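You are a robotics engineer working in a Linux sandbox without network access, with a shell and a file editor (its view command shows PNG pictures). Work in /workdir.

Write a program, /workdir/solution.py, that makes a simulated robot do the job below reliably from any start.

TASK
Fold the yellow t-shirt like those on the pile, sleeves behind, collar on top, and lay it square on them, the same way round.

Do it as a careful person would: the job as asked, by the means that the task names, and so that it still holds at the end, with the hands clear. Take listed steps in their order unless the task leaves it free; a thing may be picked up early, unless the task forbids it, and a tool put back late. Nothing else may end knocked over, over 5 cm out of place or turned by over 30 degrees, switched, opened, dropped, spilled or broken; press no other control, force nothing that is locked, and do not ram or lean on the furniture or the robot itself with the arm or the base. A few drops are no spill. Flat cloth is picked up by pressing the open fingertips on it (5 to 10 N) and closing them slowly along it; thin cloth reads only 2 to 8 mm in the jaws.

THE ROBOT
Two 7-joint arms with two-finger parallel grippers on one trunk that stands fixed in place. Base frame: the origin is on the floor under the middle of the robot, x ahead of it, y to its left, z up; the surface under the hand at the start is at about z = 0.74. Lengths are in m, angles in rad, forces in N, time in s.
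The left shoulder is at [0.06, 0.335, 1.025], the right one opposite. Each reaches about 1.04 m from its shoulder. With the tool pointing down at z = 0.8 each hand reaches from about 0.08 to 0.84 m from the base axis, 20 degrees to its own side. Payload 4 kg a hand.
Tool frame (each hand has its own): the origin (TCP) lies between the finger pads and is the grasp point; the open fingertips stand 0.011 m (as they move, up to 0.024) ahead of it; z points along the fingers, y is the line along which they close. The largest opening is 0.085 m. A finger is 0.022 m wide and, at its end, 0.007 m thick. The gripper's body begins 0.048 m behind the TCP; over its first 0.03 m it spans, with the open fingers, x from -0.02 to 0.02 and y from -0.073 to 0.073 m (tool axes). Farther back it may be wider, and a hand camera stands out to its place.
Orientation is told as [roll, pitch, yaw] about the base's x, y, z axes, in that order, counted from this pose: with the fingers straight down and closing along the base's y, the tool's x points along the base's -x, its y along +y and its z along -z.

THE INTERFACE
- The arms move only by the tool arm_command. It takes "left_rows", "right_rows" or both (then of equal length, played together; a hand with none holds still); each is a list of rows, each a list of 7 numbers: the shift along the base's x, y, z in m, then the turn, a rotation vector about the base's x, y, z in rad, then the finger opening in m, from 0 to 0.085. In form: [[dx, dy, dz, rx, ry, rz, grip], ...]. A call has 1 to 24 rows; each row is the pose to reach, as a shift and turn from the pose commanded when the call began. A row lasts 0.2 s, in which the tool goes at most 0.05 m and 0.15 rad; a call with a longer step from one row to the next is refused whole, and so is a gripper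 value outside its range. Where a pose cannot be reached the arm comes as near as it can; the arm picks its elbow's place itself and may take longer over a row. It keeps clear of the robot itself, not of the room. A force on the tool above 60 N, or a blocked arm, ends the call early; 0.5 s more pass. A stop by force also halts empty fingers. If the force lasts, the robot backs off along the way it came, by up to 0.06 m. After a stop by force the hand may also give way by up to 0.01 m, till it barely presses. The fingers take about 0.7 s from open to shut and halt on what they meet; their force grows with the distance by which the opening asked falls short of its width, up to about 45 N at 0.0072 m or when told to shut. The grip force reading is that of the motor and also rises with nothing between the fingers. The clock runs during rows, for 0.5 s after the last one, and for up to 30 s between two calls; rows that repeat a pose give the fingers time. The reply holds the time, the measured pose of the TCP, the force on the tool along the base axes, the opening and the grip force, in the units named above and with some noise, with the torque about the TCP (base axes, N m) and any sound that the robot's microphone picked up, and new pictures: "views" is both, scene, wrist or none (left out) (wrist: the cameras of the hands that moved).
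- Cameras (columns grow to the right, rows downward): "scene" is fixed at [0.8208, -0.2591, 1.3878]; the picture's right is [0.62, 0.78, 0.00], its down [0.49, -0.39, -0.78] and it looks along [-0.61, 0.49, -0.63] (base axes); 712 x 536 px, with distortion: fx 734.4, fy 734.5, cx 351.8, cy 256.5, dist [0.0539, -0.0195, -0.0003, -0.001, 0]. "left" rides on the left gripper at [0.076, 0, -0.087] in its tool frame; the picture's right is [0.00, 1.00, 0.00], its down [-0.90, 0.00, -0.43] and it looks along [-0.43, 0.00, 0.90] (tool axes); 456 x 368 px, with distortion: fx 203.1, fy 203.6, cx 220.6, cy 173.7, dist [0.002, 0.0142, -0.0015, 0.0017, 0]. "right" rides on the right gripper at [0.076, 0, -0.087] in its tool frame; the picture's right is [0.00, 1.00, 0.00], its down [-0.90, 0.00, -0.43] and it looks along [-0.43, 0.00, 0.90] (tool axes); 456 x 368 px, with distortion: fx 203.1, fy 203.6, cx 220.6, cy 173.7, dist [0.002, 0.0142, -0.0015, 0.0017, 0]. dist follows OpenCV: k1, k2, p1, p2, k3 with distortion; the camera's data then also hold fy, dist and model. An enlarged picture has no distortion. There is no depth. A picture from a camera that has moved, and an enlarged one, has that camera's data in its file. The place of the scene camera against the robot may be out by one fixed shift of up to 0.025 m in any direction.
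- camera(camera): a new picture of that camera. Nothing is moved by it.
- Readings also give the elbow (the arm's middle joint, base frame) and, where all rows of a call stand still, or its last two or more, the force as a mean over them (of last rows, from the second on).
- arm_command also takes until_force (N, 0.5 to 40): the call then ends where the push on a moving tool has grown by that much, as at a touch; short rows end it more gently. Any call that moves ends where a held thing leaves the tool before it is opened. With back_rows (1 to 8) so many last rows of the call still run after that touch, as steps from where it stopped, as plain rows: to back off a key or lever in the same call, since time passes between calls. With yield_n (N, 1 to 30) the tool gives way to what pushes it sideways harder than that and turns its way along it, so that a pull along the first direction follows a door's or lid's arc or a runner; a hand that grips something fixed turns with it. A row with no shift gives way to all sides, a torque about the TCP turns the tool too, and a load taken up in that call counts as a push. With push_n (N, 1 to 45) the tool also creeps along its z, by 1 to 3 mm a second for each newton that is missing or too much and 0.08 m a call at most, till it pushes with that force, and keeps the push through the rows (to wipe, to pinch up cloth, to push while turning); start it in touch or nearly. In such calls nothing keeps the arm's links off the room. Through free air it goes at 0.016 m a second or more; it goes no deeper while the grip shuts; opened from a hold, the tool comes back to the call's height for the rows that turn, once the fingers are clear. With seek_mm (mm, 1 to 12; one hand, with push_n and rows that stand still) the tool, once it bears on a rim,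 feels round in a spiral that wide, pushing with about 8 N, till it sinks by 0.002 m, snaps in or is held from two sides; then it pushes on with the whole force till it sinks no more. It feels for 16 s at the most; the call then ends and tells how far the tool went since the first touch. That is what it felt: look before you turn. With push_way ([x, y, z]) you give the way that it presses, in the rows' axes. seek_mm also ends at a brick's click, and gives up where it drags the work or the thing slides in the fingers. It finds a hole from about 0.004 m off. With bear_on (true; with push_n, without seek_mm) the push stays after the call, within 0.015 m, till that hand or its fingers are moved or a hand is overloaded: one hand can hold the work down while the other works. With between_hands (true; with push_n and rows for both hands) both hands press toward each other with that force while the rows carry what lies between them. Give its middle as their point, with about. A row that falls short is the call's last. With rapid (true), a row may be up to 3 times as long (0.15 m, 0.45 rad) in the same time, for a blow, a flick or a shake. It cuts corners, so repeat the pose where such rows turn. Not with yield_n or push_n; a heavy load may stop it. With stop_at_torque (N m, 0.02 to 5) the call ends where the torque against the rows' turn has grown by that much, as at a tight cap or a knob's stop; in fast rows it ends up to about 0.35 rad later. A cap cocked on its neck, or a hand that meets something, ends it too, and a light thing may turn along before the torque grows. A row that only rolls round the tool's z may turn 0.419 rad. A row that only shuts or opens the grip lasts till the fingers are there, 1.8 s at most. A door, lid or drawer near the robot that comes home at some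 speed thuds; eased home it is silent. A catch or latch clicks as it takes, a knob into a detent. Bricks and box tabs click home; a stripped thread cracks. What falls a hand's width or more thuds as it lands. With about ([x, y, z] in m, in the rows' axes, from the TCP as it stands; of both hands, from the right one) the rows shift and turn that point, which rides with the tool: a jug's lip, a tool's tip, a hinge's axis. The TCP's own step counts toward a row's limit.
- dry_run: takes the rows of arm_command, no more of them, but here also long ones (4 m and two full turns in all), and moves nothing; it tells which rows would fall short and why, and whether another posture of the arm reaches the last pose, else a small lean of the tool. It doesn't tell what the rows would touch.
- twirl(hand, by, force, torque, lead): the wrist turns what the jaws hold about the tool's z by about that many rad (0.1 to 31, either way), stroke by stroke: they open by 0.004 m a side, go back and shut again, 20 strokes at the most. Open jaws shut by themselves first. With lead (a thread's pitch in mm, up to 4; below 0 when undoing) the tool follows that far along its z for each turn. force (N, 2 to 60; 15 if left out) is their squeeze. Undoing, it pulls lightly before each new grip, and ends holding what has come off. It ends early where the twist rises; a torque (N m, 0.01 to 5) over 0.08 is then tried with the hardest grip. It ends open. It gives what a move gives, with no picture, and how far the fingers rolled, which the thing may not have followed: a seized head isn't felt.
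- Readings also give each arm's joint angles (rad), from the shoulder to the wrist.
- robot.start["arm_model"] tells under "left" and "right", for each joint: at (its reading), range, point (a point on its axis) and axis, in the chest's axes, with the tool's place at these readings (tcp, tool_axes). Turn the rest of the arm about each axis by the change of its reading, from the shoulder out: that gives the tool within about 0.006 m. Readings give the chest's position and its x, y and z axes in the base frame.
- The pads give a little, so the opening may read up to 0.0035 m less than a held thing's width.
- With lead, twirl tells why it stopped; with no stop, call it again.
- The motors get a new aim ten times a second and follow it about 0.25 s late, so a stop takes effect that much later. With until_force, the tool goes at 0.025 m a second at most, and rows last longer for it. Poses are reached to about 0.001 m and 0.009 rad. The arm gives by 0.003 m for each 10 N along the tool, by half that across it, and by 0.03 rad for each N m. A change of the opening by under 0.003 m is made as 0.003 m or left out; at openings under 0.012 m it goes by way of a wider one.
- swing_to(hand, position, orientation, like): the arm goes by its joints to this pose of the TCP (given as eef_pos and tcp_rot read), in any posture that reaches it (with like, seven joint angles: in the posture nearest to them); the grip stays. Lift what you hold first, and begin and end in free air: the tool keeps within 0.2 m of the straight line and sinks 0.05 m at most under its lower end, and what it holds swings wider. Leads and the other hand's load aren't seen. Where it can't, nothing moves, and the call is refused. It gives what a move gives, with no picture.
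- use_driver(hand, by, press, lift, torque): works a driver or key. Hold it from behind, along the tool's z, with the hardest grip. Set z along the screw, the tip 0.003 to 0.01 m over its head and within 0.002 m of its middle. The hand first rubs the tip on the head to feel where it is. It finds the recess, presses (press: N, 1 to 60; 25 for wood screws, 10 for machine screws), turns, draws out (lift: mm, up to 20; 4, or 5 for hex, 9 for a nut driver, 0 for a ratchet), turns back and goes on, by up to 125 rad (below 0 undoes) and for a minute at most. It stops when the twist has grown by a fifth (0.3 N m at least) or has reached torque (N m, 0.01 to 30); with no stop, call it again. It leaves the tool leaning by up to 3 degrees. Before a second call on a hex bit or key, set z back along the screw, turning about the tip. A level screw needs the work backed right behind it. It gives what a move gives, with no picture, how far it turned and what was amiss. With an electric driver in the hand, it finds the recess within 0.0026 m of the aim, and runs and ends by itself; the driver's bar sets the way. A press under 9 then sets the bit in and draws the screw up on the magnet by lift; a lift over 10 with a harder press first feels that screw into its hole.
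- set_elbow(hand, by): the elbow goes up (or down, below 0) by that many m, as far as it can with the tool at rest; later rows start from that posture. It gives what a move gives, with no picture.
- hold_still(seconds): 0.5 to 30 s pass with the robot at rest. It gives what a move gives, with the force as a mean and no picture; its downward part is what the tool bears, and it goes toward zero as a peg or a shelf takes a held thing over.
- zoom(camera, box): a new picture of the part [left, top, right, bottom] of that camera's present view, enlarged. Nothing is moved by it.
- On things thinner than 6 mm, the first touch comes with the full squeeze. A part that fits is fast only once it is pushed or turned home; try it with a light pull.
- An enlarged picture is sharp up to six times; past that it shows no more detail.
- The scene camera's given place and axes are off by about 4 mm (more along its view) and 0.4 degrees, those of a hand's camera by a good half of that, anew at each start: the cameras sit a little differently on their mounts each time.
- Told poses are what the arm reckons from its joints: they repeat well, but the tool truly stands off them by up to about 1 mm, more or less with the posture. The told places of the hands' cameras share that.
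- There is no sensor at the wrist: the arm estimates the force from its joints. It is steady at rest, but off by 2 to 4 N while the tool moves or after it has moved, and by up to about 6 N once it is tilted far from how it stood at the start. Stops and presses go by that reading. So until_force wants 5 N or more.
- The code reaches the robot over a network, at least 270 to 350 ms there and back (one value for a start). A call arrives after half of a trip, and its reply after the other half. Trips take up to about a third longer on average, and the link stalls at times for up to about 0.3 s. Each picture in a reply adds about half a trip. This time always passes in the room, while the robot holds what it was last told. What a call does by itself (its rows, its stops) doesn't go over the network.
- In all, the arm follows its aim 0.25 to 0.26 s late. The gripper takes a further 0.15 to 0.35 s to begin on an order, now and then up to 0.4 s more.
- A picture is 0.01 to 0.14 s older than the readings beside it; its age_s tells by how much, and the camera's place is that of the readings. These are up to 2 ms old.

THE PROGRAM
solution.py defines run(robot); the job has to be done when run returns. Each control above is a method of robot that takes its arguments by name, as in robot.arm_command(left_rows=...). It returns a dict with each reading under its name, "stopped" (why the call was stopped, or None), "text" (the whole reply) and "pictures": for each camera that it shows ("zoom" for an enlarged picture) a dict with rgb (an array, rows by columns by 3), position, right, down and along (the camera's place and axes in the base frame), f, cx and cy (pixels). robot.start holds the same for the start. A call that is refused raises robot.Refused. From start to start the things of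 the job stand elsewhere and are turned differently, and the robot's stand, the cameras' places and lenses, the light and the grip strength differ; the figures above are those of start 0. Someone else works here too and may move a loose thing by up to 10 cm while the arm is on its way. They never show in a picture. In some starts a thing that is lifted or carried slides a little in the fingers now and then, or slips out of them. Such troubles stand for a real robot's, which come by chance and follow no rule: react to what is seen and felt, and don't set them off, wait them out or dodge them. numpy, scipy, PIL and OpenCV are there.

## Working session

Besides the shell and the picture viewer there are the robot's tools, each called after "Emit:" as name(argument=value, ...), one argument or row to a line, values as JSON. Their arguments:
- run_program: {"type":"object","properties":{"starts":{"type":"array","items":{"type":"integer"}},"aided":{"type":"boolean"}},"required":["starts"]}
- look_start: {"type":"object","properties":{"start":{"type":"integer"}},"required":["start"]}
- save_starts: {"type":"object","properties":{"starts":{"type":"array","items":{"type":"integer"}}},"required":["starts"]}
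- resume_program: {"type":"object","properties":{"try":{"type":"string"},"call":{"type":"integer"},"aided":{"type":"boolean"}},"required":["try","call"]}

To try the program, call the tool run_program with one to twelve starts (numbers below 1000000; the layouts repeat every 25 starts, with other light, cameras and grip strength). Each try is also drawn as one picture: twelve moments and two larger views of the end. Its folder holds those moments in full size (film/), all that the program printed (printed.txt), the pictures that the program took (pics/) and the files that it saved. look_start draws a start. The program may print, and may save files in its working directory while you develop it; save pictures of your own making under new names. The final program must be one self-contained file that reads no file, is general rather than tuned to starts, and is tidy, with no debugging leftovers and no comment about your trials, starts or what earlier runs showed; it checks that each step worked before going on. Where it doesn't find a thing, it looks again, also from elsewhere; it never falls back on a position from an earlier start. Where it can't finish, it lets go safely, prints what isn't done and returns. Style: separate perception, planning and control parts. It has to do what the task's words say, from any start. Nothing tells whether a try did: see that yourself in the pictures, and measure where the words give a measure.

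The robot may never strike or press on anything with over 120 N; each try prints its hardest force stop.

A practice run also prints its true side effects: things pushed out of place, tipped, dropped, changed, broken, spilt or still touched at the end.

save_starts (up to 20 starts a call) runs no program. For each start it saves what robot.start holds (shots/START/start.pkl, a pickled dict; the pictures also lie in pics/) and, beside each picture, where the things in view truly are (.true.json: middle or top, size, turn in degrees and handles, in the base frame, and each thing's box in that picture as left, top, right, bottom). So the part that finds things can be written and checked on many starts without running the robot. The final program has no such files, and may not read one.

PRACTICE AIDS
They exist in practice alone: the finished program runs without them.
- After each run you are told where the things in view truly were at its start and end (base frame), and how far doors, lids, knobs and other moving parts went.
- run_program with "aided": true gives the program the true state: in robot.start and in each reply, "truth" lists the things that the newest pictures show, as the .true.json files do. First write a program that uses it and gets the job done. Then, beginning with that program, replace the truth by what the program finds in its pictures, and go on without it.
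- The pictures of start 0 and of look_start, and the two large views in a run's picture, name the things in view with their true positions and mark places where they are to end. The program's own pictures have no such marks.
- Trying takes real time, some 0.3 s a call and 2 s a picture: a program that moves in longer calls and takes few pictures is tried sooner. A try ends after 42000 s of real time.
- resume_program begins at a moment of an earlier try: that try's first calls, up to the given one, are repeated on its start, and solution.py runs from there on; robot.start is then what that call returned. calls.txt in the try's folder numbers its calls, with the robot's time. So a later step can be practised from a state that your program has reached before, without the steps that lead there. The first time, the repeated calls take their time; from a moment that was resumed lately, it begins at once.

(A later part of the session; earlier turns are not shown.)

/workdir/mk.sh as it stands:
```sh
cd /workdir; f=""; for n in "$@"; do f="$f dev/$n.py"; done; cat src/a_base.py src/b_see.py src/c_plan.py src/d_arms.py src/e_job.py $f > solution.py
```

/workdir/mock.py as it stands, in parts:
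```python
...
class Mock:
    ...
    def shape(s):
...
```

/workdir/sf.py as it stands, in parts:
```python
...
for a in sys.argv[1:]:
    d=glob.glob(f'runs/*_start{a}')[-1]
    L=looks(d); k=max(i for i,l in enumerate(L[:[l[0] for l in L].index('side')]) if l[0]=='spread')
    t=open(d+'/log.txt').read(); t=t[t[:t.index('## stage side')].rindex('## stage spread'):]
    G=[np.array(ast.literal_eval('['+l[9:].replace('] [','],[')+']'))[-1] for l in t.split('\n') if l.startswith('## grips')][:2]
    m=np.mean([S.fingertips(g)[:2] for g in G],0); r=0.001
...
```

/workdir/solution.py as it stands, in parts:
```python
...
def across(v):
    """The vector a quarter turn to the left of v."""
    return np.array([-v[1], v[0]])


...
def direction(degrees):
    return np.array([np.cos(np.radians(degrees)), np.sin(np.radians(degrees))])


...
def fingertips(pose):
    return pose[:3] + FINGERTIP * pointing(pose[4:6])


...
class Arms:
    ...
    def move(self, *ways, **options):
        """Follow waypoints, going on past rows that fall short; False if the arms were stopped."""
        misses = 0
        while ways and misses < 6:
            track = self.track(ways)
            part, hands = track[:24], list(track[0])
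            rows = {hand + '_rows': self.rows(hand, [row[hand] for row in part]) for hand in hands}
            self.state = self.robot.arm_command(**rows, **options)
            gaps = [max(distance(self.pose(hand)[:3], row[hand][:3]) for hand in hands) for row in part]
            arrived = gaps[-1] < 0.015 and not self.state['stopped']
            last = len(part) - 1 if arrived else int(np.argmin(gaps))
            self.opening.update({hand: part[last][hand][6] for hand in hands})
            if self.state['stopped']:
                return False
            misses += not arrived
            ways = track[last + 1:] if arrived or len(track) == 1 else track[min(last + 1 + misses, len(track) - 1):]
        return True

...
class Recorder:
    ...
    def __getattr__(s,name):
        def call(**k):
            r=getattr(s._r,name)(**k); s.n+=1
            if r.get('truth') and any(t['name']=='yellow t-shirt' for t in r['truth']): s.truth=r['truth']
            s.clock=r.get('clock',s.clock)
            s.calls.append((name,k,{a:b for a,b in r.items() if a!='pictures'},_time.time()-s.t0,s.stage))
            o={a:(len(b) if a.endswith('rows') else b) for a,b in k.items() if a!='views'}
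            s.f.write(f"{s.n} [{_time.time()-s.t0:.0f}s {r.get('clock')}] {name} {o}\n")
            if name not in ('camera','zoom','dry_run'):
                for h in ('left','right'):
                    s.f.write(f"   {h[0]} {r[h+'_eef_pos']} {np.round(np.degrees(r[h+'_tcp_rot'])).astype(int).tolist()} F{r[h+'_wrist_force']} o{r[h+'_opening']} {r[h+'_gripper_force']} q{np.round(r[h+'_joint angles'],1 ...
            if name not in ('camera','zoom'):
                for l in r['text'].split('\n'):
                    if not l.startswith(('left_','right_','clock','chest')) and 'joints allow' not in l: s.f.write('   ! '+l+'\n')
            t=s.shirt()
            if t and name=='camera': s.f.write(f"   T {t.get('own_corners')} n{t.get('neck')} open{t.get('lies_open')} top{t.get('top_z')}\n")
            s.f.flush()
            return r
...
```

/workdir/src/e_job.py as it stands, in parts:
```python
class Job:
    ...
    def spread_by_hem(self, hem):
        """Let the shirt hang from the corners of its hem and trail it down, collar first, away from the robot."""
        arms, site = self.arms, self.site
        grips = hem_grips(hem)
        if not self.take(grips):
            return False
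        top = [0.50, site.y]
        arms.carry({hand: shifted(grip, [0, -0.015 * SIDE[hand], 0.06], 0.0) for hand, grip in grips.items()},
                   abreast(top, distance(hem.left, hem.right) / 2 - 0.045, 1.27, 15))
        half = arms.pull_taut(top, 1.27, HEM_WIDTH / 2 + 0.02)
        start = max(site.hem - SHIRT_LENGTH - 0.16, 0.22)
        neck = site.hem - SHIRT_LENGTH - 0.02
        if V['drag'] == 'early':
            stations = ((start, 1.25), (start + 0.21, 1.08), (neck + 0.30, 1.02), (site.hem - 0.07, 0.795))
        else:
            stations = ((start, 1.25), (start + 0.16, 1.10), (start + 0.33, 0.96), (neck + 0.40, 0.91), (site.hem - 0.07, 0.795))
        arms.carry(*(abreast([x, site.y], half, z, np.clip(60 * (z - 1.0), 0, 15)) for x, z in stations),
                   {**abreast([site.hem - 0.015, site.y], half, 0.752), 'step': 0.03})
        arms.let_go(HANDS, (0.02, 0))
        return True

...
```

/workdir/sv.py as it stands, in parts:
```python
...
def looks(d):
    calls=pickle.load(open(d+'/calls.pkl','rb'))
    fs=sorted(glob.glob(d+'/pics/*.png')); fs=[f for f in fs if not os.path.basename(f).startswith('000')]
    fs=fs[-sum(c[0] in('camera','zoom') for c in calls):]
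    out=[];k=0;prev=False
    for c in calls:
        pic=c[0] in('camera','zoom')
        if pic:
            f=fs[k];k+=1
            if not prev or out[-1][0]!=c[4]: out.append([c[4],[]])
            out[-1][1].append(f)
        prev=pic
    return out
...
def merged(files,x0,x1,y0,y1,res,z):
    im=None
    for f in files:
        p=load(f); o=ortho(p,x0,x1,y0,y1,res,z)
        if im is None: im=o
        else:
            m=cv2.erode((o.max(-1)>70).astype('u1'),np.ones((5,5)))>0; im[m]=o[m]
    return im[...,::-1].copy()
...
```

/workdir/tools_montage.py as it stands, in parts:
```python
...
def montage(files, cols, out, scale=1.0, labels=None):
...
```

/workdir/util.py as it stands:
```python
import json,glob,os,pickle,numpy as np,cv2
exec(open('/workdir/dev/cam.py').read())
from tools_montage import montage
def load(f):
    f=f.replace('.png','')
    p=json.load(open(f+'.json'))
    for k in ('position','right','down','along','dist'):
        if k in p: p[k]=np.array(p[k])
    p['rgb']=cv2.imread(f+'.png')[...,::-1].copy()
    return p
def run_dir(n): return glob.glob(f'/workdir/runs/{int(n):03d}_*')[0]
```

Emit:
run_program(
  starts=[0,1,2,3,4,5,6,7],
  aided=true,
)

```text
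start 0: the program ran to its end; ended at 29 s after 6 calls; force stops 0; side effects: none; picture: runs/020_start0/film.png
truly, at the start (base frame, m): yellow t-shirt middle [0.563, 0.125, 0.775], its own corners (two of the hem, then the upper outer ends) [[0.49, 0.157, 0.742], [0.569, 0.148, 0.742], [0.546, 0.025, 0.741], [0.532, 0.213, 0.743]], the middle of its top edge [0.633, 0.045, 0.742], 18% lying open; folded yellow t-shirt middle [0.506, -0.404, 0.771], turned -67.0 degrees; folded yellow t-shirt middle [0.514, -0.395, 0.75], turned -69.0 degrees
truly, at the end (base frame, m): yellow t-shirt middle [0.563, 0.125, 0.775], its own corners (two of the hem, then the upper outer ends) [[0.49, 0.157, 0.742], [0.569, 0.148, 0.742], [0.546, 0.025, 0.741], [0.532, 0.213, 0.743]], the middle of its top edge [0.633, 0.045, 0.742], 18% lying open; folded yellow t-shirt middle [0.506, -0.404, 0.771], turned -67.0 degrees; folded yellow t-shirt middle [0.514, -0.395, 0.75], turned -69.0 degrees
0 0.22
2.9 (0.001, [13.0, -7.0], [0.6, -0.3, -0.2, 1.4, 0.0, 1.8, -0.3]) (0.001, [13.0, 7.0], [0.6, -0.3, -0.2, 1.4, 0.0, 1.8, -0.3])
2.8 (0.001, [5.0, -1.0], [0.4, 0.2, -0.0, 1.5, 0.0, 1.4, -0.2]) (0.001, [5.0, 1.0], [0.4, 0.2, -0.0, 1.5, 0.0, 1.4, -0.2])
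2.0 (0.001, [1.0, -0.0], [0.3, 0.7, 0.0, 0.9, -0.0, 1.6, -0.1]) (0.001, [1.0, 0.0], [0.3, 0.7, 0.0, 0.9, -0.0, 1.6, -0.1])

start 1: the program ran to its end; ended at 26 s after 6 calls; force stops 0; side effects: none; picture: runs/020_start1/film.png
truly, at the start (base frame, m): yellow t-shirt middle [0.523, -0.071, 0.775], its own corners (two of the hem, then the upper outer ends) [[0.444, -0.078, 0.742], [0.517, -0.047, 0.742], [0.556, -0.166, 0.741], [0.453, -0.009, 0.743]], the middle of its top edge [0.624, -0.107, 0.742], 18% lying open
truly, at the end (base frame, m): yellow t-shirt middle [0.523, -0.071, 0.775], its own corners (two of the hem, then the upper outer ends) [[0.444, -0.078, 0.742], [0.517, -0.047, 0.742], [0.556, -0.166, 0.741], [0.453, -0.009, 0.743]], the middle of its top edge [0.624, -0.107, 0.742], 18% lying open
-0.09 0.22
2.8 (0.002, [12.0, -9.0], [0.9, -0.1, -0.2, 1.3, 0.1, 1.7, -0.4]) (0.002, [14.0, 4.0], [0.2, -0.4, -0.1, 1.5, -0.1, 1.9, -0.0])
2.8 (0.003, [4.0, -2.0], [0.6, 0.3, 0.0, 1.4, 0.0, 1.4, -0.3]) (0.002, [5.0, 1.0], [0.1, 0.1, -0.1, 1.6, 0.0, 1.4, -0.1])
1.9 (0.002, [1.0, -0.0], [0.5, 0.8, 0.1, 0.7, -0.1, 1.7, -0.1]) (0.001, [1.0, 0.0], [0.1, 0.6, -0.1, 1.0, 0.0, 1.5, -0.1])

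start 2: the program ran to its end; ended at 27 s after 6 calls; force stops 0; side effects: none; picture: runs/020_start2/film.png
truly, at the start (base frame, m): yellow t-shirt middle [0.474, -0.135, 0.775], its own corners (two of the hem, then the upper outer ends) [[0.395, -0.122, 0.742], [0.474, -0.11, 0.742], [0.482, -0.235, 0.741], [0.422, -0.057, 0.743]], the middle of its top edge [0.562, -0.195, 0.742], 18% lying open; folded yellow t-shirt middle [0.426, -0.615, 0.771], turned -103.0 degrees; folded yellow t-shirt middle [0.436, -0.617, 0.75], turned -106.0 degrees
truly, at the end (base frame, m): yellow t-shirt middle [0.474, -0.135, 0.775], its own corners (two of the hem, then the upper outer ends) [[0.395, -0.122, 0.742], [0.474, -0.11, 0.742], [0.482, -0.235, 0.741], [0.422, -0.057, 0.743]], the middle of its top edge [0.562, -0.195, 0.742], 18% lying open; folded yellow t-shirt middle [0.426, -0.615, 0.771], turned -103.0 degrees; folded yellow t-shirt middle [0.436, -0.617, 0.75], turned -106.0 degrees
-0.19 0.22
2.0 (0.001, [12.0, -10.0], [1.2, 0.1, -0.1, 1.1, 0.2, 1.7, -0.5]) (0.0, [15.0, -1.0], [-0.4, -0.5, -0.0, 1.5, -0.1, 1.9, 0.2])
2.7 (0.002, [4.0, -2.0], [0.9, 0.4, 0.1, 1.1, -0.0, 1.5, -0.3]) (0.001, [5.0, -0.0], [-0.3, 0.1, -0.3, 1.6, 0.0, 1.4, 0.0])
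2.6 (0.001, [8.0, -5.0], [0.6, 0.8, 0.1, 0.7, -0.1, 1.5, -0.2]) (0.001, [1.0, -0.0], [-0.1, 0.6, -0.2, 1.0, 0.2, 1.5, -0.1])

start 3: the program ran to its end; ended at 28 s after 12 calls; force stops 0; side effects: none; picture: runs/020_start3/film.png
truly, at the start (base frame, m): yellow t-shirt middle [0.527, -0.245, 0.775], its own corners (two of the hem, then the upper outer ends) [[0.449, -0.266, 0.742], [0.516, -0.224, 0.742], [0.575, -0.334, 0.741], [0.447, -0.196, 0.743]], the middle of its top edge [0.631, -0.264, 0.742], 18% lying open
truly, at the end (base frame, m): yellow t-shirt middle [0.527, -0.245, 0.775], its own corners (two of the hem, then the upper outer ends) [[0.449, -0.266, 0.742], [0.516, -0.224, 0.742], [0.575, -0.334, 0.741], [0.447, -0.196, 0.743]], the middle of its top edge [0.631, -0.264, 0.742], 18% lying open
0.25 0.245
2.9 (0.002, [15.0, 3.0], [-0.5, -0.4, 0.0, 1.4, -0.1, 1.8, 0.3]) (0.001, [12.0, 10.0], [1.4, 0.2, 0.2, 0.9, 0.1, 1.8, -0.5])
2.8 (0.003, [5.0, 1.0], [-0.4, 0.2, -0.2, 1.5, 0.0, 1.4, 0.1]) (0.002, [4.0, 2.0], [1.0, 0.6, 0.3, 0.9, -0.1, 1.6, -0.2])
1.9 (0.002, [1.0, 0.0], [-0.2, 0.7, -0.2, 1.0, 0.1, 1.5, -0.0]) (0.001, [12.0, 9.0], [0.7, 0.8, 0.3, 0.7, -0.3, 1.4, -0.2])

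start 4: the program ran to its end; ended at 28 s after 6 calls; force stops 0; side effects: none; picture: runs/020_start4/film.png
truly, at the start (base frame, m): yellow t-shirt middle [0.604, 0.136, 0.775], its own corners (two of the hem, then the upper outer ends) [[0.526, 0.153, 0.742], [0.604, 0.16, 0.742], [0.606, 0.035, 0.741], [0.555, 0.216, 0.743]], the middle of its top edge [0.688, 0.071, 0.742], 18% lying open
truly, at the end (base frame, m): yellow t-shirt middle [0.604, 0.136, 0.775], its own corners (two of the hem, then the upper outer ends) [[0.526, 0.153, 0.742], [0.604, 0.16, 0.742], [0.606, 0.035, 0.741], [0.555, 0.216, 0.743]], the middle of its top edge [0.688, 0.071, 0.742], 18% lying open; folded yellow t-shirt middle [0.676, -0.452, 0.771], turned -116.0 degrees; folded yellow t-shirt middle [0.686, -0.448, 0.75], turned -119.0 degrees
0 0.19
3.1 (0.001, [13.0, -8.0], [0.6, -0.4, -0.2, 1.4, -0.0, 1.8, -0.3]) (0.001, [13.0, 8.0], [0.6, -0.4, -0.2, 1.4, -0.0, 1.8, -0.3])
3.0 (0.002, [5.0, -1.0], [0.4, 0.1, -0.0, 1.6, 0.0, 1.4, -0.2]) (0.001, [5.0, 1.0], [0.4, 0.1, -0.0, 1.6, 0.0, 1.4, -0.2])
2.1 (0.001, [1.0, -0.0], [0.3, 0.7, 0.0, 0.9, -0.0, 1.6, -0.1]) (0.001, [1.0, 0.0], [0.3, 0.7, 0.0, 0.9, -0.0, 1.5, -0.1])

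start 5: the program ran to its end; ended at 24 s after 6 calls; force stops 0; side effects: none; picture: runs/020_start5/film.png
truly, at the start (base frame, m): yellow t-shirt middle [0.567, 0.45, 0.775], its own corners (two of the hem, then the upper outer ends) [[0.488, 0.458, 0.742], [0.565, 0.474, 0.742], [0.581, 0.35, 0.741], [0.51, 0.524, 0.743]], the middle of its top edge [0.659, 0.395, 0.742], 18% lying open; folded yellow t-shirt middle [0.679, -0.139, 0.771], turned -95.0 degrees; folded yellow t-shirt middle [0.688, -0.141, 0.75], turned -98.0 degrees
truly, at the end (base frame, m): yellow t-shirt middle [0.567, 0.45, 0.775], its own corners (two of the hem, then the upper outer ends) [[0.488, 0.458, 0.742], [0.565, 0.474, 0.742], [0.581, 0.35, 0.741], [0.51, 0.524, 0.743]], the middle of its top edge [0.659, 0.395, 0.742], 18% lying open; folded yellow t-shirt middle [0.679, -0.139, 0.771], turned -95.0 degrees; folded yellow t-shirt middle [0.688, -0.141, 0.75], turned -98.0 degrees
-0.19 0.19
3.0 (0.001, [11.0, -10.0], [1.1, 0.1, -0.2, 1.1, 0.2, 1.8, -0.6]) (0.001, [19.0, -1.0], [-0.3, -0.6, 0.0, 1.5, -0.1, 1.9, 0.2])
2.9 (0.002, [4.0, -2.0], [0.9, 0.4, 0.0, 1.2, 0.0, 1.5, -0.3]) (0.001, [5.0, -0.0], [-0.3, 0.0, -0.2, 1.7, -0.0, 1.4, 0.0])
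2.3 (0.001, [8.0, -5.0], [0.6, 0.8, 0.1, 0.7, -0.1, 1.5, -0.2]) (0.001, [1.0, -0.0], [-0.2, 0.6, -0.3, 1.0, 0.2, 1.5, -0.1])

start 6: the program ran to its end; ended at 27 s after 6 calls; force stops 0; side effects: none; picture: runs/020_start6/film.png
truly, at the start (base frame, m): yellow t-shirt middle [0.621, -0.036, 0.775], its own corners (two of the hem, then the upper outer ends) [[0.55, 0.001, 0.742], [0.628, -0.013, 0.742], [0.597, -0.134, 0.741], [0.595, 0.054, 0.743]], the middle of its top edge [0.686, -0.12, 0.742], 18% lying open
truly, at the end (base frame, m): yellow t-shirt middle [0.621, -0.036, 0.775], its own corners (two of the hem, then the upper outer ends) [[0.55, 0.001, 0.742], [0.628, -0.013, 0.742], [0.597, -0.134, 0.741], [0.595, 0.054, 0.743]], the middle of its top edge [0.686, -0.12, 0.742], 18% lying open; folded yellow t-shirt middle [0.637, -0.656, 0.771], turned -87.0 degrees
-0.14 0.25
2.8 (0.002, [12.0, -9.0], [1.0, 0.0, -0.2, 1.2, 0.1, 1.7, -0.5]) (0.002, [15.0, 2.0], [-0.0, -0.4, -0.1, 1.5, -0.0, 1.8, 0.0])
2.8 (0.003, [4.0, -2.0], [0.7, 0.4, 0.1, 1.2, 0.0, 1.5, -0.3]) (0.002, [5.0, 0.0], [-0.0, 0.1, -0.1, 1.5, 0.0, 1.4, -0.0])
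1.8 (0.001, [5.0, -2.0], [0.5, 0.8, 0.1, 0.7, -0.1, 1.6, -0.2]) (0.001, [1.0, 0.0], [0.0, 0.6, -0.1, 1.0, 0.0, 1.5, -0.0])

start 7: the program ran to its end; ended at 27 s after 6 calls; force stops 0; side effects: none; picture: runs/020_start7/film.png
truly, at the start (base frame, m): yellow t-shirt middle [0.398, -0.117, 0.775], its own corners (two of the hem, then the upper outer ends) [[0.327, -0.08, 0.742], [0.405, -0.094, 0.742], [0.373, -0.215, 0.741], [0.373, -0.026, 0.743]], the middle of its top edge [0.462, -0.202, 0.742], 18% lying open; folded yellow t-shirt middle [0.536, -0.659, 0.771], turned -76.0 degrees
truly, at the end (base frame, m): yellow t-shirt middle [0.398, -0.117, 0.775], its own corners (two of the hem, then the upper outer ends) [[0.327, -0.08, 0.742], [0.405, -0.094, 0.742], [0.373, -0.215, 0.741], [0.373, -0.026, 0.743]], the middle of its top edge [0.462, -0.202, 0.742], 18% lying open
0.15 0.22
2.7 (0.001, [15.0, -1.0], [-0.2, -0.5, -0.1, 1.5, -0.1, 1.9, 0.1]) (0.001, [12.0, 9.0], [1.1, -0.0, -0.2, 1.2, 0.1, 1.7, -0.5])
2.8 (0.002, [5.0, -0.0], [-0.1, 0.1, -0.2, 1.6, 0.0, 1.4, -0.0]) (0.001, [4.0, 2.0], [0.8, 0.4, 0.0, 1.2, 0.0, 1.5, -0.3])
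2.5 (0.001, [1.0, -0.0], [-0.0, 0.6, -0.2, 1.0, 0.1, 1.5, -0.1]) (0.003, [6.0, 3.0], [0.5, 0.8, 0.1, 0.7, -0.1, 1.5, -0.2])
```

```bash
cd /workdir; sed -i 's/start = max(site.hem - SHIRT_LENGTH - 0.16, 0.22)/start = max(site.hem - SHIRT_LENGTH - 0.16, 0.21)/' src/e_job.py; sh mk.sh ids var rec; python mock.py 8 21 10 6 14 4
```

```text
fl -0.000 0.001; fl 0.001 0.003; packet 0.228 0.207 0.973 0.002 3.0 [0.042, -0.001]; laid [-0.002, 0.001] 0.0 0.003; packet 0.231 0.211 0.972 0.002 3.0 [0.042, -0.001];  clock 181.1
fl -0.002 0.003; fl -0.000 0.002; packet 0.228 0.208 0.979 0.002 3.0 [0.042, -0.001]; laid [-0.002, 0.0] 0.0 0.003; packet 0.231 0.211 0.971 0.002 3.0 [0.042, -0.001];  clock 181.5
fl -0.001 0.003; fl 0.001 0.002; packet 0.228 0.206 0.973 0.002 3.0 [0.042, -0.001]; laid [-0.001, 0.002] 0.0 0.004; packet 0.233 0.212 0.972 0.002 3.0 [0.042, -0.0];  clock 187.9
fl -0.002 0.002; fl 0.000 0.003; packet 0.228 0.209 0.972 0.001 3.0 [0.044, -0.0]; laid [-0.002, 0.0] 0.0 0.003; packet 0.23 0.212 0.969 0.002 3.0 [0.043, -0.001];  clock 191.5
fl -0.000 0.001; fl 0.001 0.003; packet 0.228 0.208 0.974 0.002 3.0 [0.043, -0.001]; laid [-0.002, 0.0] 0.0 0.004; packet 0.231 0.211 0.971 0.001 3.0 [0.043, -0.001];  clock 179.3
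fl -0.001 0.002; fl -0.000 0.003; packet 0.23 0.209 0.978 0.001 3.0 [0.043, -0.001]; laid [-0.001, 0.0] 0.0 0.003; packet 0.232 0.212 0.969 0.002 3.0 [0.043, -0.001];  clock 178.3
```

Emit:
run_program(
  starts=[500,508,521,523,524,505,517,504,510,514,503,506],
  aided=true,
)

```text
start 500: the program ran to its end; ended at 254 s after 121 calls; force stops 0; side effects: none; picture: runs/021_start500/film.png
truly, at the start (base frame, m): yellow t-shirt middle [0.563, 0.125, 0.775], its own corners (two of the hem, then the upper outer ends) [[0.49, 0.157, 0.742], [0.569, 0.148, 0.742], [0.546, 0.025, 0.741], [0.532, 0.213, 0.743]], the middle of its top edge [0.633, 0.044, 0.742], 18% lying open; folded yellow t-shirt middle [0.506, -0.405, 0.771], turned -67.0 degrees; folded yellow t-shirt middle [0.514, -0.395, 0.75], turned -69.0 degrees
truly, at the end (base frame, m): yellow t-shirt middle [0.552, 0.092, 0.759], its own corners (two of the hem, then the upper outer ends) [[0.478, 0.136, 0.786], [0.508, 0.184, 0.741], [0.644, 0.153, 0.754], [0.571, 0.078, 0.756]], the middle of its top edge [0.685, 0.033, 0.761], 27% lying open
fl -0.016 0.001; fl -0.024 -0.007; packet 0.226 0.192 0.936 0.006 2.495 [0.056, 0.004]; Attempt 1 failed: the arms were stopped: stopped in row 3 (right hand): the held thing left the tool; the commanded pose is now the measured one.

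start 508: the program ran to its end; ended at 265 s after 125 calls; force stops 0; side effects: none; picture: runs/021_start508/film.png
truly, at the start (base frame, m): yellow t-shirt middle [0.43, 0.047, 0.775], its own corners (two of the hem, then the upper outer ends) [[0.356, 0.019, 0.742], [0.418, 0.067, 0.742], [0.486, -0.038, 0.741], [0.346, 0.088, 0.743]], the middle of its top edge [0.536, 0.037, 0.742], 18% lying open
truly, at the end (base frame, m): yellow t-shirt middle [0.388, -0.536, 0.795], its own corners (two of the hem, then the upper outer ends) [[0.492, -0.49, 0.786], [0.487, -0.584, 0.788], [0.38, -0.607, 0.799], [0.401, -0.481, 0.796]], the middle of its top edge [0.509, -0.529, 0.779], 27% lying open; folded yellow t-shirt middle [0.386, -0.539, 0.771], turned -82.0 degrees; folded yellow t-shirt middle [0.398, -0.528, 0.75], turned -85.0 degrees
fl -0.016 0.001; fl -0.012 -0.000; packet 0.232 0.202 0.933 0.008 1.514 [0.07, 0.007]; laid [0.007, 0.003] -2.0 0.022; packet 0.234 0.206 0.92 0.007 1.722 [0.065, 0.0];

start 521: the program ran to its end; ended at 269 s after 124 calls; force stops 0; side effects: none; picture: runs/021_start521/film.png
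truly, at the start (base frame, m): yellow t-shirt middle [0.494, 0.033, 0.775], its own corners (two of the hem, then the upper outer ends) [[0.416, 0.052, 0.742], [0.495, 0.057, 0.742], [0.493, -0.068, 0.741], [0.447, 0.115, 0.743]], the middle of its top edge [0.577, -0.034, 0.742], 18% lying open
truly, at the end (base frame, m): yellow t-shirt middle [0.366, -0.558, 0.799], its own corners (two of the hem, then the upper outer ends) [[0.483, -0.563, 0.786], [0.274, -0.478, 0.742], [0.359, -0.636, 0.782], [0.359, -0.552, 0.803]], the middle of its top edge [0.498, -0.577, 0.783], 27% lying open; folded yellow t-shirt middle [0.387, -0.582, 0.771], turned -90.0 degrees; folded yellow t-shirt middle [0.396, -0.579, 0.75], turned -93.0 degrees
fl -0.012 0.003; fl -0.015 -0.000; packet 0.227 0.201 0.923 0.008 1.965 [0.066, 0.003]; laid [0.001, 0.01] 2.0 0.016; packet 0.222 0.212 0.888 0.008 1.994 [0.059, -0.013];

start 523: the program ran to its end; ended at 267 s after 124 calls; force stops 0; side effects: none; picture: runs/021_start523/film.png
truly, at the start (base frame, m): yellow t-shirt middle [0.516, -0.032, 0.775], its own corners (two of the hem, then the upper outer ends) [[0.44, -0.01, 0.742], [0.519, -0.008, 0.742], [0.512, -0.133, 0.741], [0.473, 0.051, 0.743]], the middle of its top edge [0.596, -0.103, 0.742], 18% lying open; folded yellow t-shirt middle [0.586, -0.534, 0.771], turned -62.0 degrees; folded yellow t-shirt middle [0.593, -0.525, 0.75], turned -64.0 degrees
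truly, at the end (base frame, m): yellow t-shirt middle [0.59, -0.54, 0.795], its own corners (two of the hem, then the upper outer ends) [[0.67, -0.452, 0.786], [0.679, -0.527, 0.791], [0.607, -0.603, 0.791], [0.571, -0.541, 0.797]], the middle of its top edge [0.694, -0.473, 0.775], 27% lying open; folded yellow t-shirt middle [0.586, -0.534, 0.771], turned -62.0 degrees; folded yellow t-shirt middle [0.593, -0.525, 0.75], turned -64.0 degrees
fl -0.014 0.003; fl -0.005 -0.002; packet 0.228 0.2 0.932 0.007 1.75 [0.067, -0.005]; laid [0.006, -0.003] 4.0 0.02; packet 0.233 0.206 0.884 0.013 1.435 [0.067, 0.005];

start 524: the program ran to its end; ended at 281 s after 132 calls; force stops 0; side effects: none; picture: runs/021_start524/film.png
truly, at the start (base frame, m): yellow t-shirt middle [0.623, 0.055, 0.775], its own corners (two of the hem, then the upper outer ends) [[0.551, 0.089, 0.742], [0.629, 0.078, 0.742], [0.602, -0.044, 0.741], [0.594, 0.144, 0.743]], the middle of its top edge [0.69, -0.028, 0.742], 18% lying open; folded yellow t-shirt middle [0.561, -0.511, 0.771], turned -88.0 degrees; folded yellow t-shirt middle [0.57, -0.505, 0.75], turned -90.0 degrees
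truly, at the end (base frame, m): yellow t-shirt middle [0.541, -0.455, 0.786], its own corners (two of the hem, then the upper outer ends) [[0.53, -0.299, 0.751], [0.59, -0.345, 0.754], [0.517, -0.596, 0.782], [0.518, -0.4, 0.789]], the middle of its top edge [0.687, -0.516, 0.777], 37% lying open; folded yellow t-shirt middle [0.559, -0.496, 0.771], turned -88.0 degrees
fl -0.012 0.001; fl -0.012 -0.002; packet 0.241 0.199 0.888 0.012 2.227 [0.059, -0.006]; laid [-0.001, 0.04] 8.0 0.108; packet 0.24 0.293 0.696 0.032 0.94 [0.073, -0.055]; fault it is not of the size of the pile;

start 505: the program ran to its end; ended at 254 s after 122 calls; force stops 0; side effects: none; picture: runs/021_start505/film.png
truly, at the start (base frame, m): yellow t-shirt middle [0.567, 0.45, 0.775], its own corners (two of the hem, then the upper outer ends) [[0.488, 0.458, 0.742], [0.565, 0.474, 0.742], [0.581, 0.35, 0.741], [0.51, 0.524, 0.743]], the middle of its top edge [0.659, 0.395, 0.742], 18% lying open; folded yellow t-shirt middle [0.679, -0.139, 0.771], turned -95.0 degrees
truly, at the end (base frame, m): yellow t-shirt middle [0.651, -0.109, 0.793], its own corners (two of the hem, then the upper outer ends) [[0.761, -0.089, 0.787], [0.619, 0.044, 0.742], [0.589, -0.233, 0.754], [0.647, -0.069, 0.794]], the middle of its top edge [0.792, -0.157, 0.783], 36% lying open; folded yellow t-shirt middle [0.679, -0.139, 0.771], turned -95.0 degrees
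fl -0.015 0.001; fl 0.005 0.015; packet 0.227 0.223 0.873 0.01 1.691 [0.054, -0.009]; laid [-0.006, 0.007] 0.0 0.053; packet 0.243 0.267 0.815 0.015 1.865 [0.07, -0.01]; fault it is not of the size of the pile;

start 517: the program ran to its end; ended at 266 s after 125 calls; force stops 0; side effects: none; picture: runs/021_start517/film.png
truly, at the start (base frame, m): yellow t-shirt middle [0.479, 0.072, 0.775], its own corners (two of the hem, then the upper outer ends) [[0.406, 0.104, 0.742], [0.484, 0.095, 0.742], [0.46, -0.028, 0.741], [0.447, 0.16, 0.743]], the middle of its top edge [0.548, -0.009, 0.742], 18% lying open
truly, at the end (base frame, m): yellow t-shirt middle [0.543, -0.501, 0.801], its own corners (two of the hem, then the upper outer ends) [[0.624, -0.429, 0.783], [0.508, -0.403, 0.742], [0.562, -0.586, 0.782], [0.51, -0.513, 0.804]], the middle of its top edge [0.68, -0.469, 0.783], 28% lying open; folded yellow t-shirt middle [0.572, -0.511, 0.771], turned -61.0 degrees; folded yellow t-shirt middle [0.578, -0.502, 0.75], turned -64.0 degrees
fl -0.007 0.001; fl -0.013 -0.004; packet 0.227 0.203 0.907 0.007 2.471 [0.043, 0.0]; laid [0.003, 0.005] -4.0 0.023; packet 0.226 0.22 0.862 0.011 1.91 [0.058, -0.009];

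start 504: the program ran to its end; ended at 304 s after 134 calls; force stops 0; side effects: tee pile was pushed out of place; picture: runs/021_start504/film.png
truly, at the start (base frame, m): yellow t-shirt middle [0.604, 0.136, 0.775], its own corners (two of the hem, then the upper outer ends) [[0.526, 0.153, 0.742], [0.604, 0.16, 0.742], [0.606, 0.035, 0.741], [0.555, 0.216, 0.743]], the middle of its top edge [0.688, 0.071, 0.742], 18% lying open
truly, at the end (base frame, m): yellow t-shirt middle [0.576, -0.321, 0.784], its own corners (two of the hem, then the upper outer ends) [[0.618, -0.15, 0.752], [0.663, -0.214, 0.756], [0.498, -0.438, 0.783], [0.572, -0.326, 0.796]], the middle of its top edge [0.694, -0.421, 0.782], 39% lying open
fl -0.013 0.001; fl -0.017 -0.002; empty left; packet 0.22 0.198 0.896 0.014 1.389 [0.061, 0.015]; laid [-0.009, 0.059] 11.0 0.142; packet 0.244 0.332 0.67 0.035 2.387 [0.075, -0.054]; fault it is not of the size of the pile;

start 510: the program ran to its end; ended at 285 s after 131 calls; force stops 0; side effects: tee pile was pushed out of place; picture: runs/021_start510/film.png
truly, at the start (base frame, m): yellow t-shirt middle [0.46, -0.139, 0.775], its own corners (two of the hem, then the upper outer ends) [[0.384, -0.115, 0.742], [0.463, -0.116, 0.742], [0.451, -0.24, 0.741], [0.42, -0.055, 0.743]], the middle of its top edge [0.537, -0.213, 0.742], 18% lying open; folded yellow t-shirt middle [0.412, -0.597, 0.771], turned -57.0 degrees; folded yellow t-shirt middle [0.417, -0.588, 0.75], turned -60.0 degrees
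truly, at the end (base frame, m): yellow t-shirt middle [0.444, -0.569, 0.795], its own corners (two of the hem, then the upper outer ends) [[0.527, -0.487, 0.789], [0.562, -0.574, 0.791], [0.449, -0.659, 0.793], [0.397, -0.528, 0.808]], the middle of its top edge [0.552, -0.514, 0.783], 28% lying open; folded yellow t-shirt middle [0.465, -0.563, 0.771], turned -58.0 degrees; folded yellow t-shirt middle [0.468, -0.557, 0.75], turned -60.0 degrees
fl -0.006 0.001; fl -0.023 0.000; packet 0.224 0.208 0.932 0.012 1.774 [0.066, 0.001]; laid [-0.007, 0.003] -2.0 0.012; packet 0.228 0.22 0.912 0.008 1.969 [0.063, 0.007];

start 514: the program ran to its end; ended at 293 s after 130 calls; force stops 0; side effects: none; picture: runs/021_start514/film.png
truly, at the start (base frame, m): yellow t-shirt middle [0.45, 0.038, 0.775], its own corners (two of the hem, then the upper outer ends) [[0.375, 0.01, 0.742], [0.438, 0.058, 0.742], [0.506, -0.047, 0.741], [0.366, 0.08, 0.743]], the middle of its top edge [0.556, 0.028, 0.742], 18% lying open
truly, at the end (base frame, m): yellow t-shirt middle [0.349, -0.61, 0.794], its own corners (two of the hem, then the upper outer ends) [[0.453, -0.567, 0.791], [0.451, -0.654, 0.788], [0.311, -0.706, 0.802], [0.364, -0.541, 0.796]], the middle of its top edge [0.475, -0.614, 0.782], 28% lying open
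fl -0.006 0.001; fl -0.023 -0.002; packet 0.227 0.2 0.936 0.007 1.92 [0.058, -0.008]; laid [0.007, 0.001] -1.0 0.024; packet 0.234 0.207 0.894 0.015 1.716 [0.071, -0.003];

start 503: the program ran to its end; ended at 276 s after 135 calls; force stops 0; side effects: tee pile was pushed out of place; picture: runs/021_start503/film.png
truly, at the start (base frame, m): yellow t-shirt middle [0.526, -0.245, 0.775], its own corners (two of the hem, then the upper outer ends) [[0.449, -0.266, 0.742], [0.516, -0.224, 0.742], [0.574, -0.334, 0.741], [0.447, -0.196, 0.743]], the middle of its top edge [0.631, -0.265, 0.742], 18% lying open
truly, at the end (base frame, m): yellow t-shirt middle [0.391, -0.578, 0.8], its own corners (two of the hem, then the upper outer ends) [[0.319, -0.694, 0.742], [0.486, -0.608, 0.783], [0.385, -0.634, 0.804], [0.379, -0.472, 0.789]], the middle of its top edge [0.528, -0.554, 0.783], 28% lying open; folded yellow t-shirt middle [0.414, -0.558, 0.771], turned -90.0 degrees; folded yellow t-shirt middle [0.424, -0.565, 0.75], turned -90.0 degrees
fl -0.012 0.002; fl -0.010 -0.002; packet 0.228 0.203 0.919 0.007 2.133 [0.067, 0.022]; laid [0.001, -0.006] -3.0 0.028; packet 0.226 0.23 0.805 0.013 2.388 [0.059, 0.022];

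start 506: the program ran to its end; ended at 295 s after 129 calls; force stops 0; side effects: tee pile was pushed out of place; picture: runs/021_start506/film.png
truly, at the start (base frame, m): yellow t-shirt middle [0.621, -0.036, 0.775], its own corners (two of the hem, then the upper outer ends) [[0.55, 0.001, 0.742], [0.628, -0.013, 0.742], [0.597, -0.134, 0.741], [0.595, 0.055, 0.743]], the middle of its top edge [0.686, -0.12, 0.742], 18% lying open
truly, at the end (base frame, m): yellow t-shirt middle [0.549, -0.457, 0.798], its own corners (two of the hem, then the upper outer ends) [[0.654, -0.427, 0.783], [0.503, -0.346, 0.755], [0.516, -0.556, 0.789], [0.558, -0.438, 0.786]], the middle of its top edge [0.677, -0.502, 0.793], 27% lying open; folded yellow t-shirt middle [0.583, -0.481, 0.771], turned -86.0 degrees; folded yellow t-shirt middle [0.595, -0.483, 0.75], turned -86.0 degrees
fl -0.012 0.001; fl -0.020 -0.003; packet 0.221 0.198 0.901 0.011 0.822 [0.06, -0.016]; fault its collar does not show in the middle; laid [-0.009, 0.014] -4.0 0.031; packet 0.236 0.224 0.817 0.012 1.761 [0.066, -0.021];
```

```bash
cd /workdir; python sv.py 021 'spread,strip,folded,laid' --px 225 --cols 8; cp tmp/a.png tmp/b.png; python sl.py 21 | sort -k1,1 -k2,2
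```

```text
021:500 L pinch 0.127,0.241 cuff 0.120,0.242 v09 0.216 u14 0.048 -> cuff 0.117,-0.007 corner 0.021,0.084 max 0.089 waist 0.090
021:500 R pinch 0.107,0.189 cuff 0.119,0.168 v09 0.196 u14 0.044 -> cuff 0.099,+0.063 corner 0.015,0.082 max 0.084 waist 0.086
021:503 L pinch 0.153,0.221 cuff 0.124,0.186 v09 0.208 u14 0.042 -> cuff 0.096,+0.043 corner 0.023,0.092 max 0.097 waist 0.095
021:503 R pinch 0.100,0.194 cuff 0.109,0.165 v09 0.204 u14 0.040 -> cuff 0.113,+0.069 corner 0.013,0.080 max 0.099 waist 0.097
021:504 L pinch 0.119,0.253 cuff 0.106,0.253 v09 0.231 u14 0.046 -> cuff 0.111,-0.027 corner 0.024,0.092 max 0.099 waist 0.098
021:504 R pinch 0.119,0.240 cuff 0.108,0.242 v09 0.221 u14 0.042 -> cuff 0.120,-0.037 corner 0.022,0.084 max 0.087 waist 0.086
021:505 L pinch 0.114,0.236 cuff 0.109,0.239 v09 0.215 u14 0.047 -> cuff 0.135,+0.030 corner 0.011,0.067 max 0.092 waist 0.092
021:505 R pinch 0.130,0.231 cuff 0.114,0.220 v09 0.222 u14 0.047 -> cuff 0.099,+0.006 corner 0.039,0.114 max 0.117 waist 0.108
021:506 L pinch 0.117,0.238 cuff 0.098,0.236 v09 0.206 u14 0.049 -> cuff 0.105,-0.002 corner 0.027,0.107 max 0.109 waist 0.099
021:506 R pinch 0.134,0.221 cuff 0.123,0.218 v09 0.216 u14 0.043 -> cuff 0.117,-0.012 corner 0.014,0.076 max 0.084 waist 0.083
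021:508 L pinch 0.161,0.211 cuff 0.123,0.174 v09 0.206 u14 0.042 -> cuff 0.107,+0.040 corner 0.017,0.083 max 0.087 waist 0.091
021:508 R pinch 0.106,0.194 cuff 0.117,0.165 v09 0.202 u14 0.040 -> cuff 0.108,+0.060 corner 0.017,0.083 max 0.092 waist 0.093
021:510 L pinch 0.124,0.237 cuff 0.111,0.237 v09 0.218 u14 0.044 -> cuff 0.115,+0.021 corner 0.032,0.100 max 0.102 waist 0.101
021:510 R pinch 0.089,0.179 cuff 0.103,0.145 v09 0.189 u14 0.042 -> cuff 0.123,+0.076 corner 0.000,0.064 max 0.086 waist 0.089
021:514 L pinch 0.138,0.198 cuff 0.124,0.176 v09 0.200 u14 0.046 -> cuff 0.115,+0.060 corner 0.018,0.082 max 0.098 waist 0.098
021:514 R pinch 0.128,0.198 cuff 0.130,0.173 v09 0.204 u14 0.040 -> cuff 0.092,+0.078 corner 0.014,0.082 max 0.086 waist 0.086
021:517 L pinch 0.127,0.217 cuff 0.104,0.213 v09 0.200 u14 0.049 -> cuff 0.127,-0.028 corner 0.035,0.099 max 0.099 waist 0.099
021:517 R pinch 0.104,0.193 cuff 0.103,0.161 v09 0.202 u14 0.041 -> cuff 0.115,+0.074 corner 0.021,0.091 max 0.097 waist 0.097
021:521 L pinch 0.135,0.224 cuff 0.131,0.208 v09 0.215 u14 0.043 -> cuff 0.117,+0.020 corner 0.019,0.088 max 0.100 waist 0.097
021:521 R pinch 0.141,0.189 cuff 0.145,0.169 v09 0.189 u14 0.041 -> cuff 0.118,+0.060 corner 0.021,0.088 max 0.092 waist 0.086
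021:523 L pinch 0.130,0.236 cuff 0.125,0.234 v09 0.221 u14 0.039 -> cuff 0.127,+0.009 corner 0.022,0.097 max 0.101 waist 0.099
021:523 R pinch 0.156,0.191 cuff 0.131,0.163 v09 0.193 u14 0.039 -> cuff 0.107,+0.085 corner 0.016,0.087 max 0.099 waist 0.099
021:524 L pinch 0.117,0.244 cuff 0.104,0.249 v09 0.218 u14 0.048 -> cuff 0.114,-0.011 corner 0.027,0.104 max 0.105 waist 0.095
021:524 R pinch 0.095,0.210 cuff 0.079,0.202 v09 0.220 u14 0.040 -> cuff 0.070,+0.013 corner 0.012,0.080 max 0.092 waist 0.089
```

View /workdir/tmp/b.png

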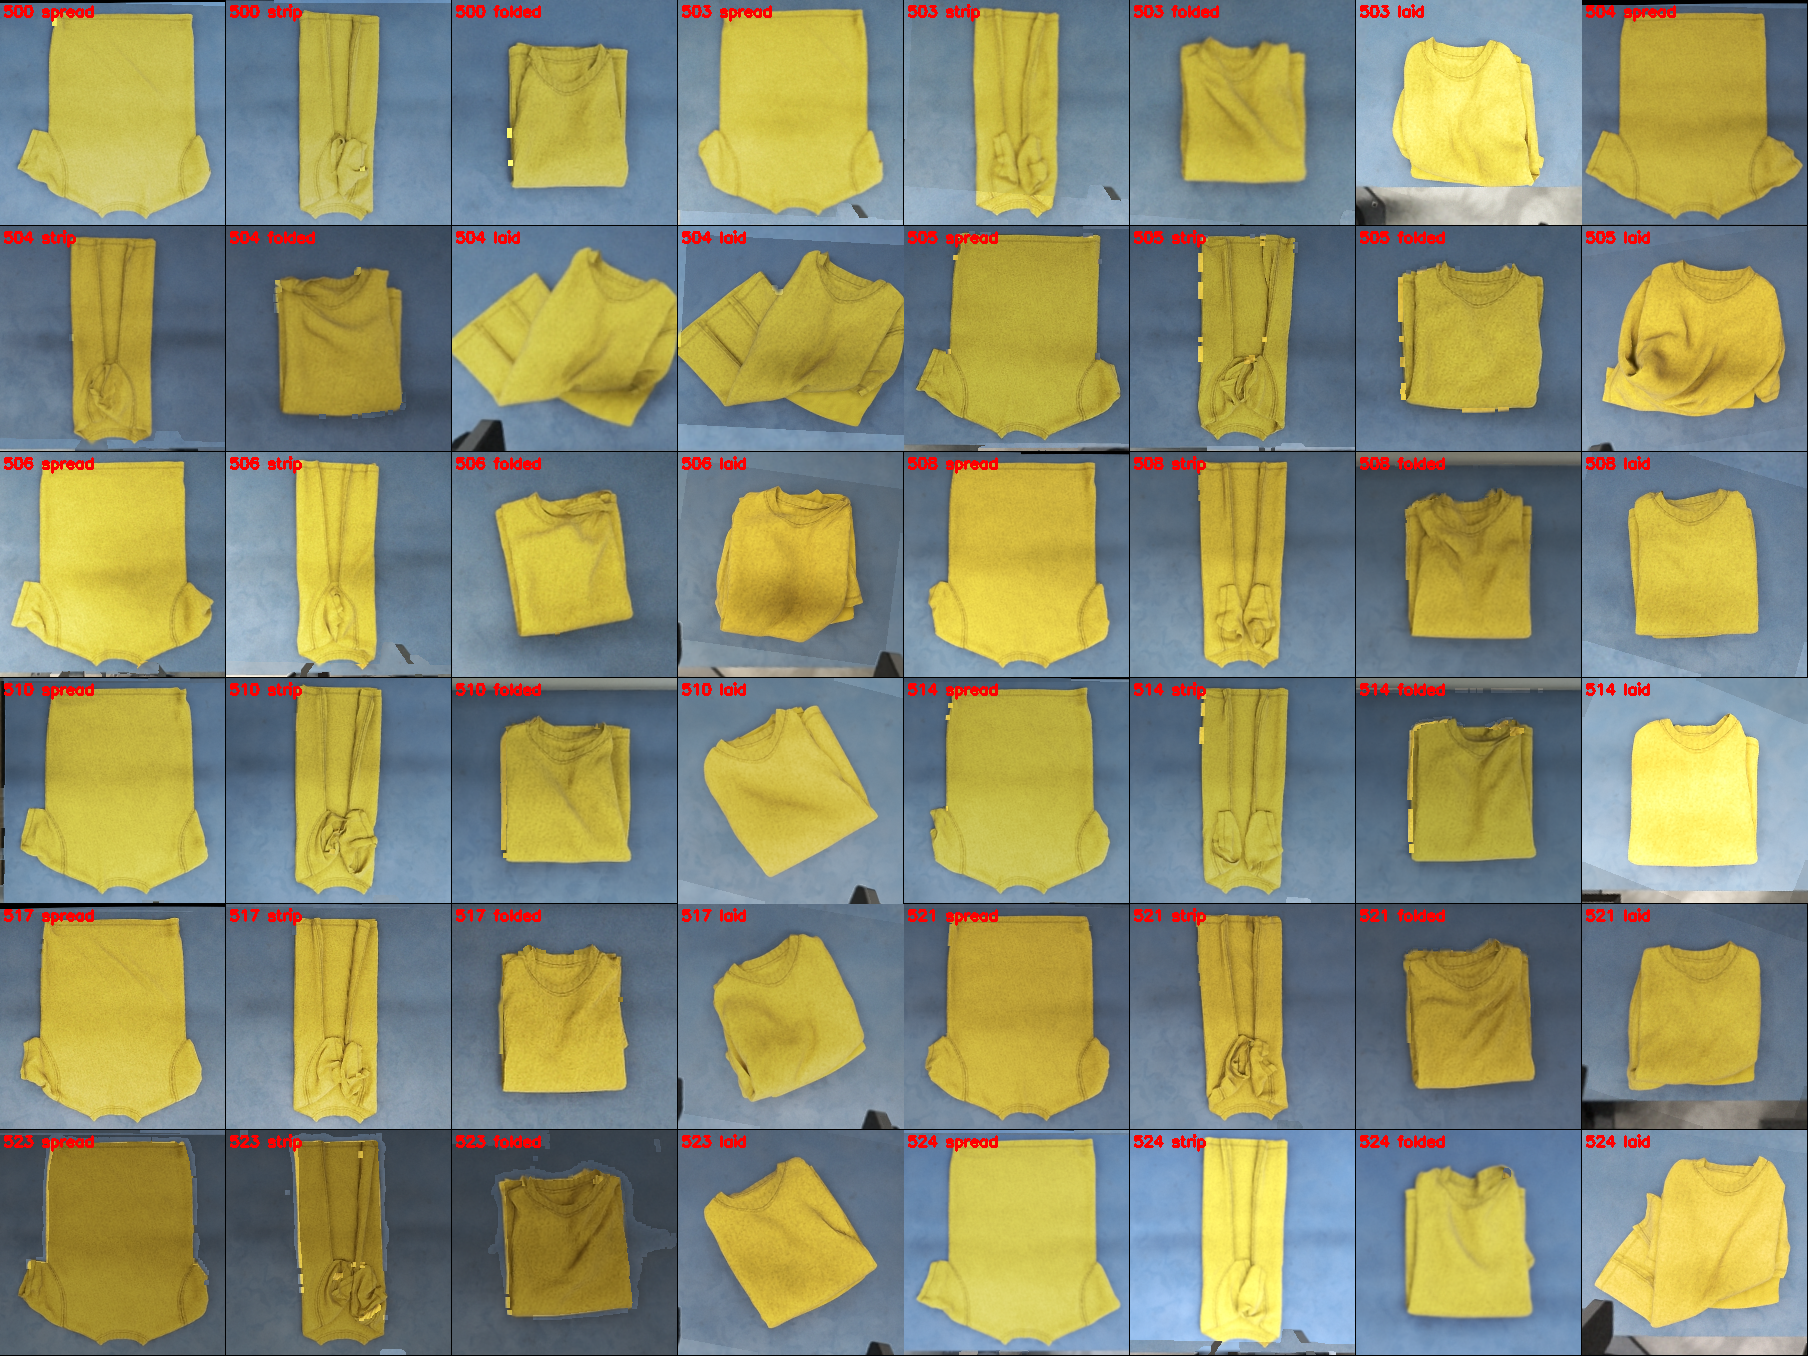

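```bash
cd /workdir; cat > cg.py <<'E'
"""carry: the far end of the packet with the grips and the true hem corners drawn"""
from sv import *
import solution as S, sys, ast
ims=[];lab=[]
for a in sys.argv[1:]:
    d=glob.glob(f'runs/*_start{a}')[-1]
    L=looks(d); N=[l[0] for l in L]; k=max(i for i,n in enumerate(N) if n=='folded')
    t=open(d+'/log.txt').read(); t=t[t.rindex('## stage folded'):]
    l=next(l for l in t.split('\n') if l.startswith('## grips')); G=np.array(ast.literal_eval('['+l[9:].replace('] [','],[')+']'))
    calls=pickle.load(open(d+'/calls.pkl','rb'))
    j=max(i for i,c in enumerate(calls) if c[4]=='folded' and c[0]=='camera')
    T=[t for t in calls[j][2]['truth'] if t['name']=='yellow t-shirt'][0]
    sh=next(c for c in calls[j:] if c[0]=='arm_command' and c[4]=='hover' and c[2]['left_opening']<.02 and c[2]['right_opening']<.02)[2]
    m=np.mean([S.fingertips(g)[:2] for g in G],0); r=0.0005
    F=L[k][1]; raw=[f for f in F if 'zoom' not in f]; zo=[f for f in F if 'zoom' in f]
    halves=[merged([raw[i],zo[i],zo[2+i]],m[0]-.08,m[0]+.05,m[1]-.14,m[1]+.14,r,.752) for i in (0,1)]
    w=halves[0].shape[1]//2; im=np.hstack([halves[0][:,:w],halves[1][:,w:]])
    P=lambda p:(int((m[1]+.14-p[1])/r),int((m[0]+.05-p[0])/r))
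    for g in G:
        w=S.direction(g[3]); n=S.across(w); c=S.fingertips(g)[:2]
        for s in(-1,1): cv2.line(im,P(c+s*n*g[6]/2-w*.011),P(c+s*n*g[6]/2+w*.011),(0,0,255),2)
    for c in T['own_corners'][:2]: cv2.circle(im,P(c),4,(255,0,0),-1)
    ims.append(im); lab.append(f"{a} o {sh['left_opening']*1000:.1f} {sh['right_opening']*1000:.1f}")
montage(ims,3,'tmp/a.png',1.0,lab)
E
python cg.py 500 503 504 505 506 508 510 514 517 521 523 524; cp tmp/a.png tmp/b.png;  python cg.py 400 404 408 410 413 414 421 423 424
```

```text
(no output)
```

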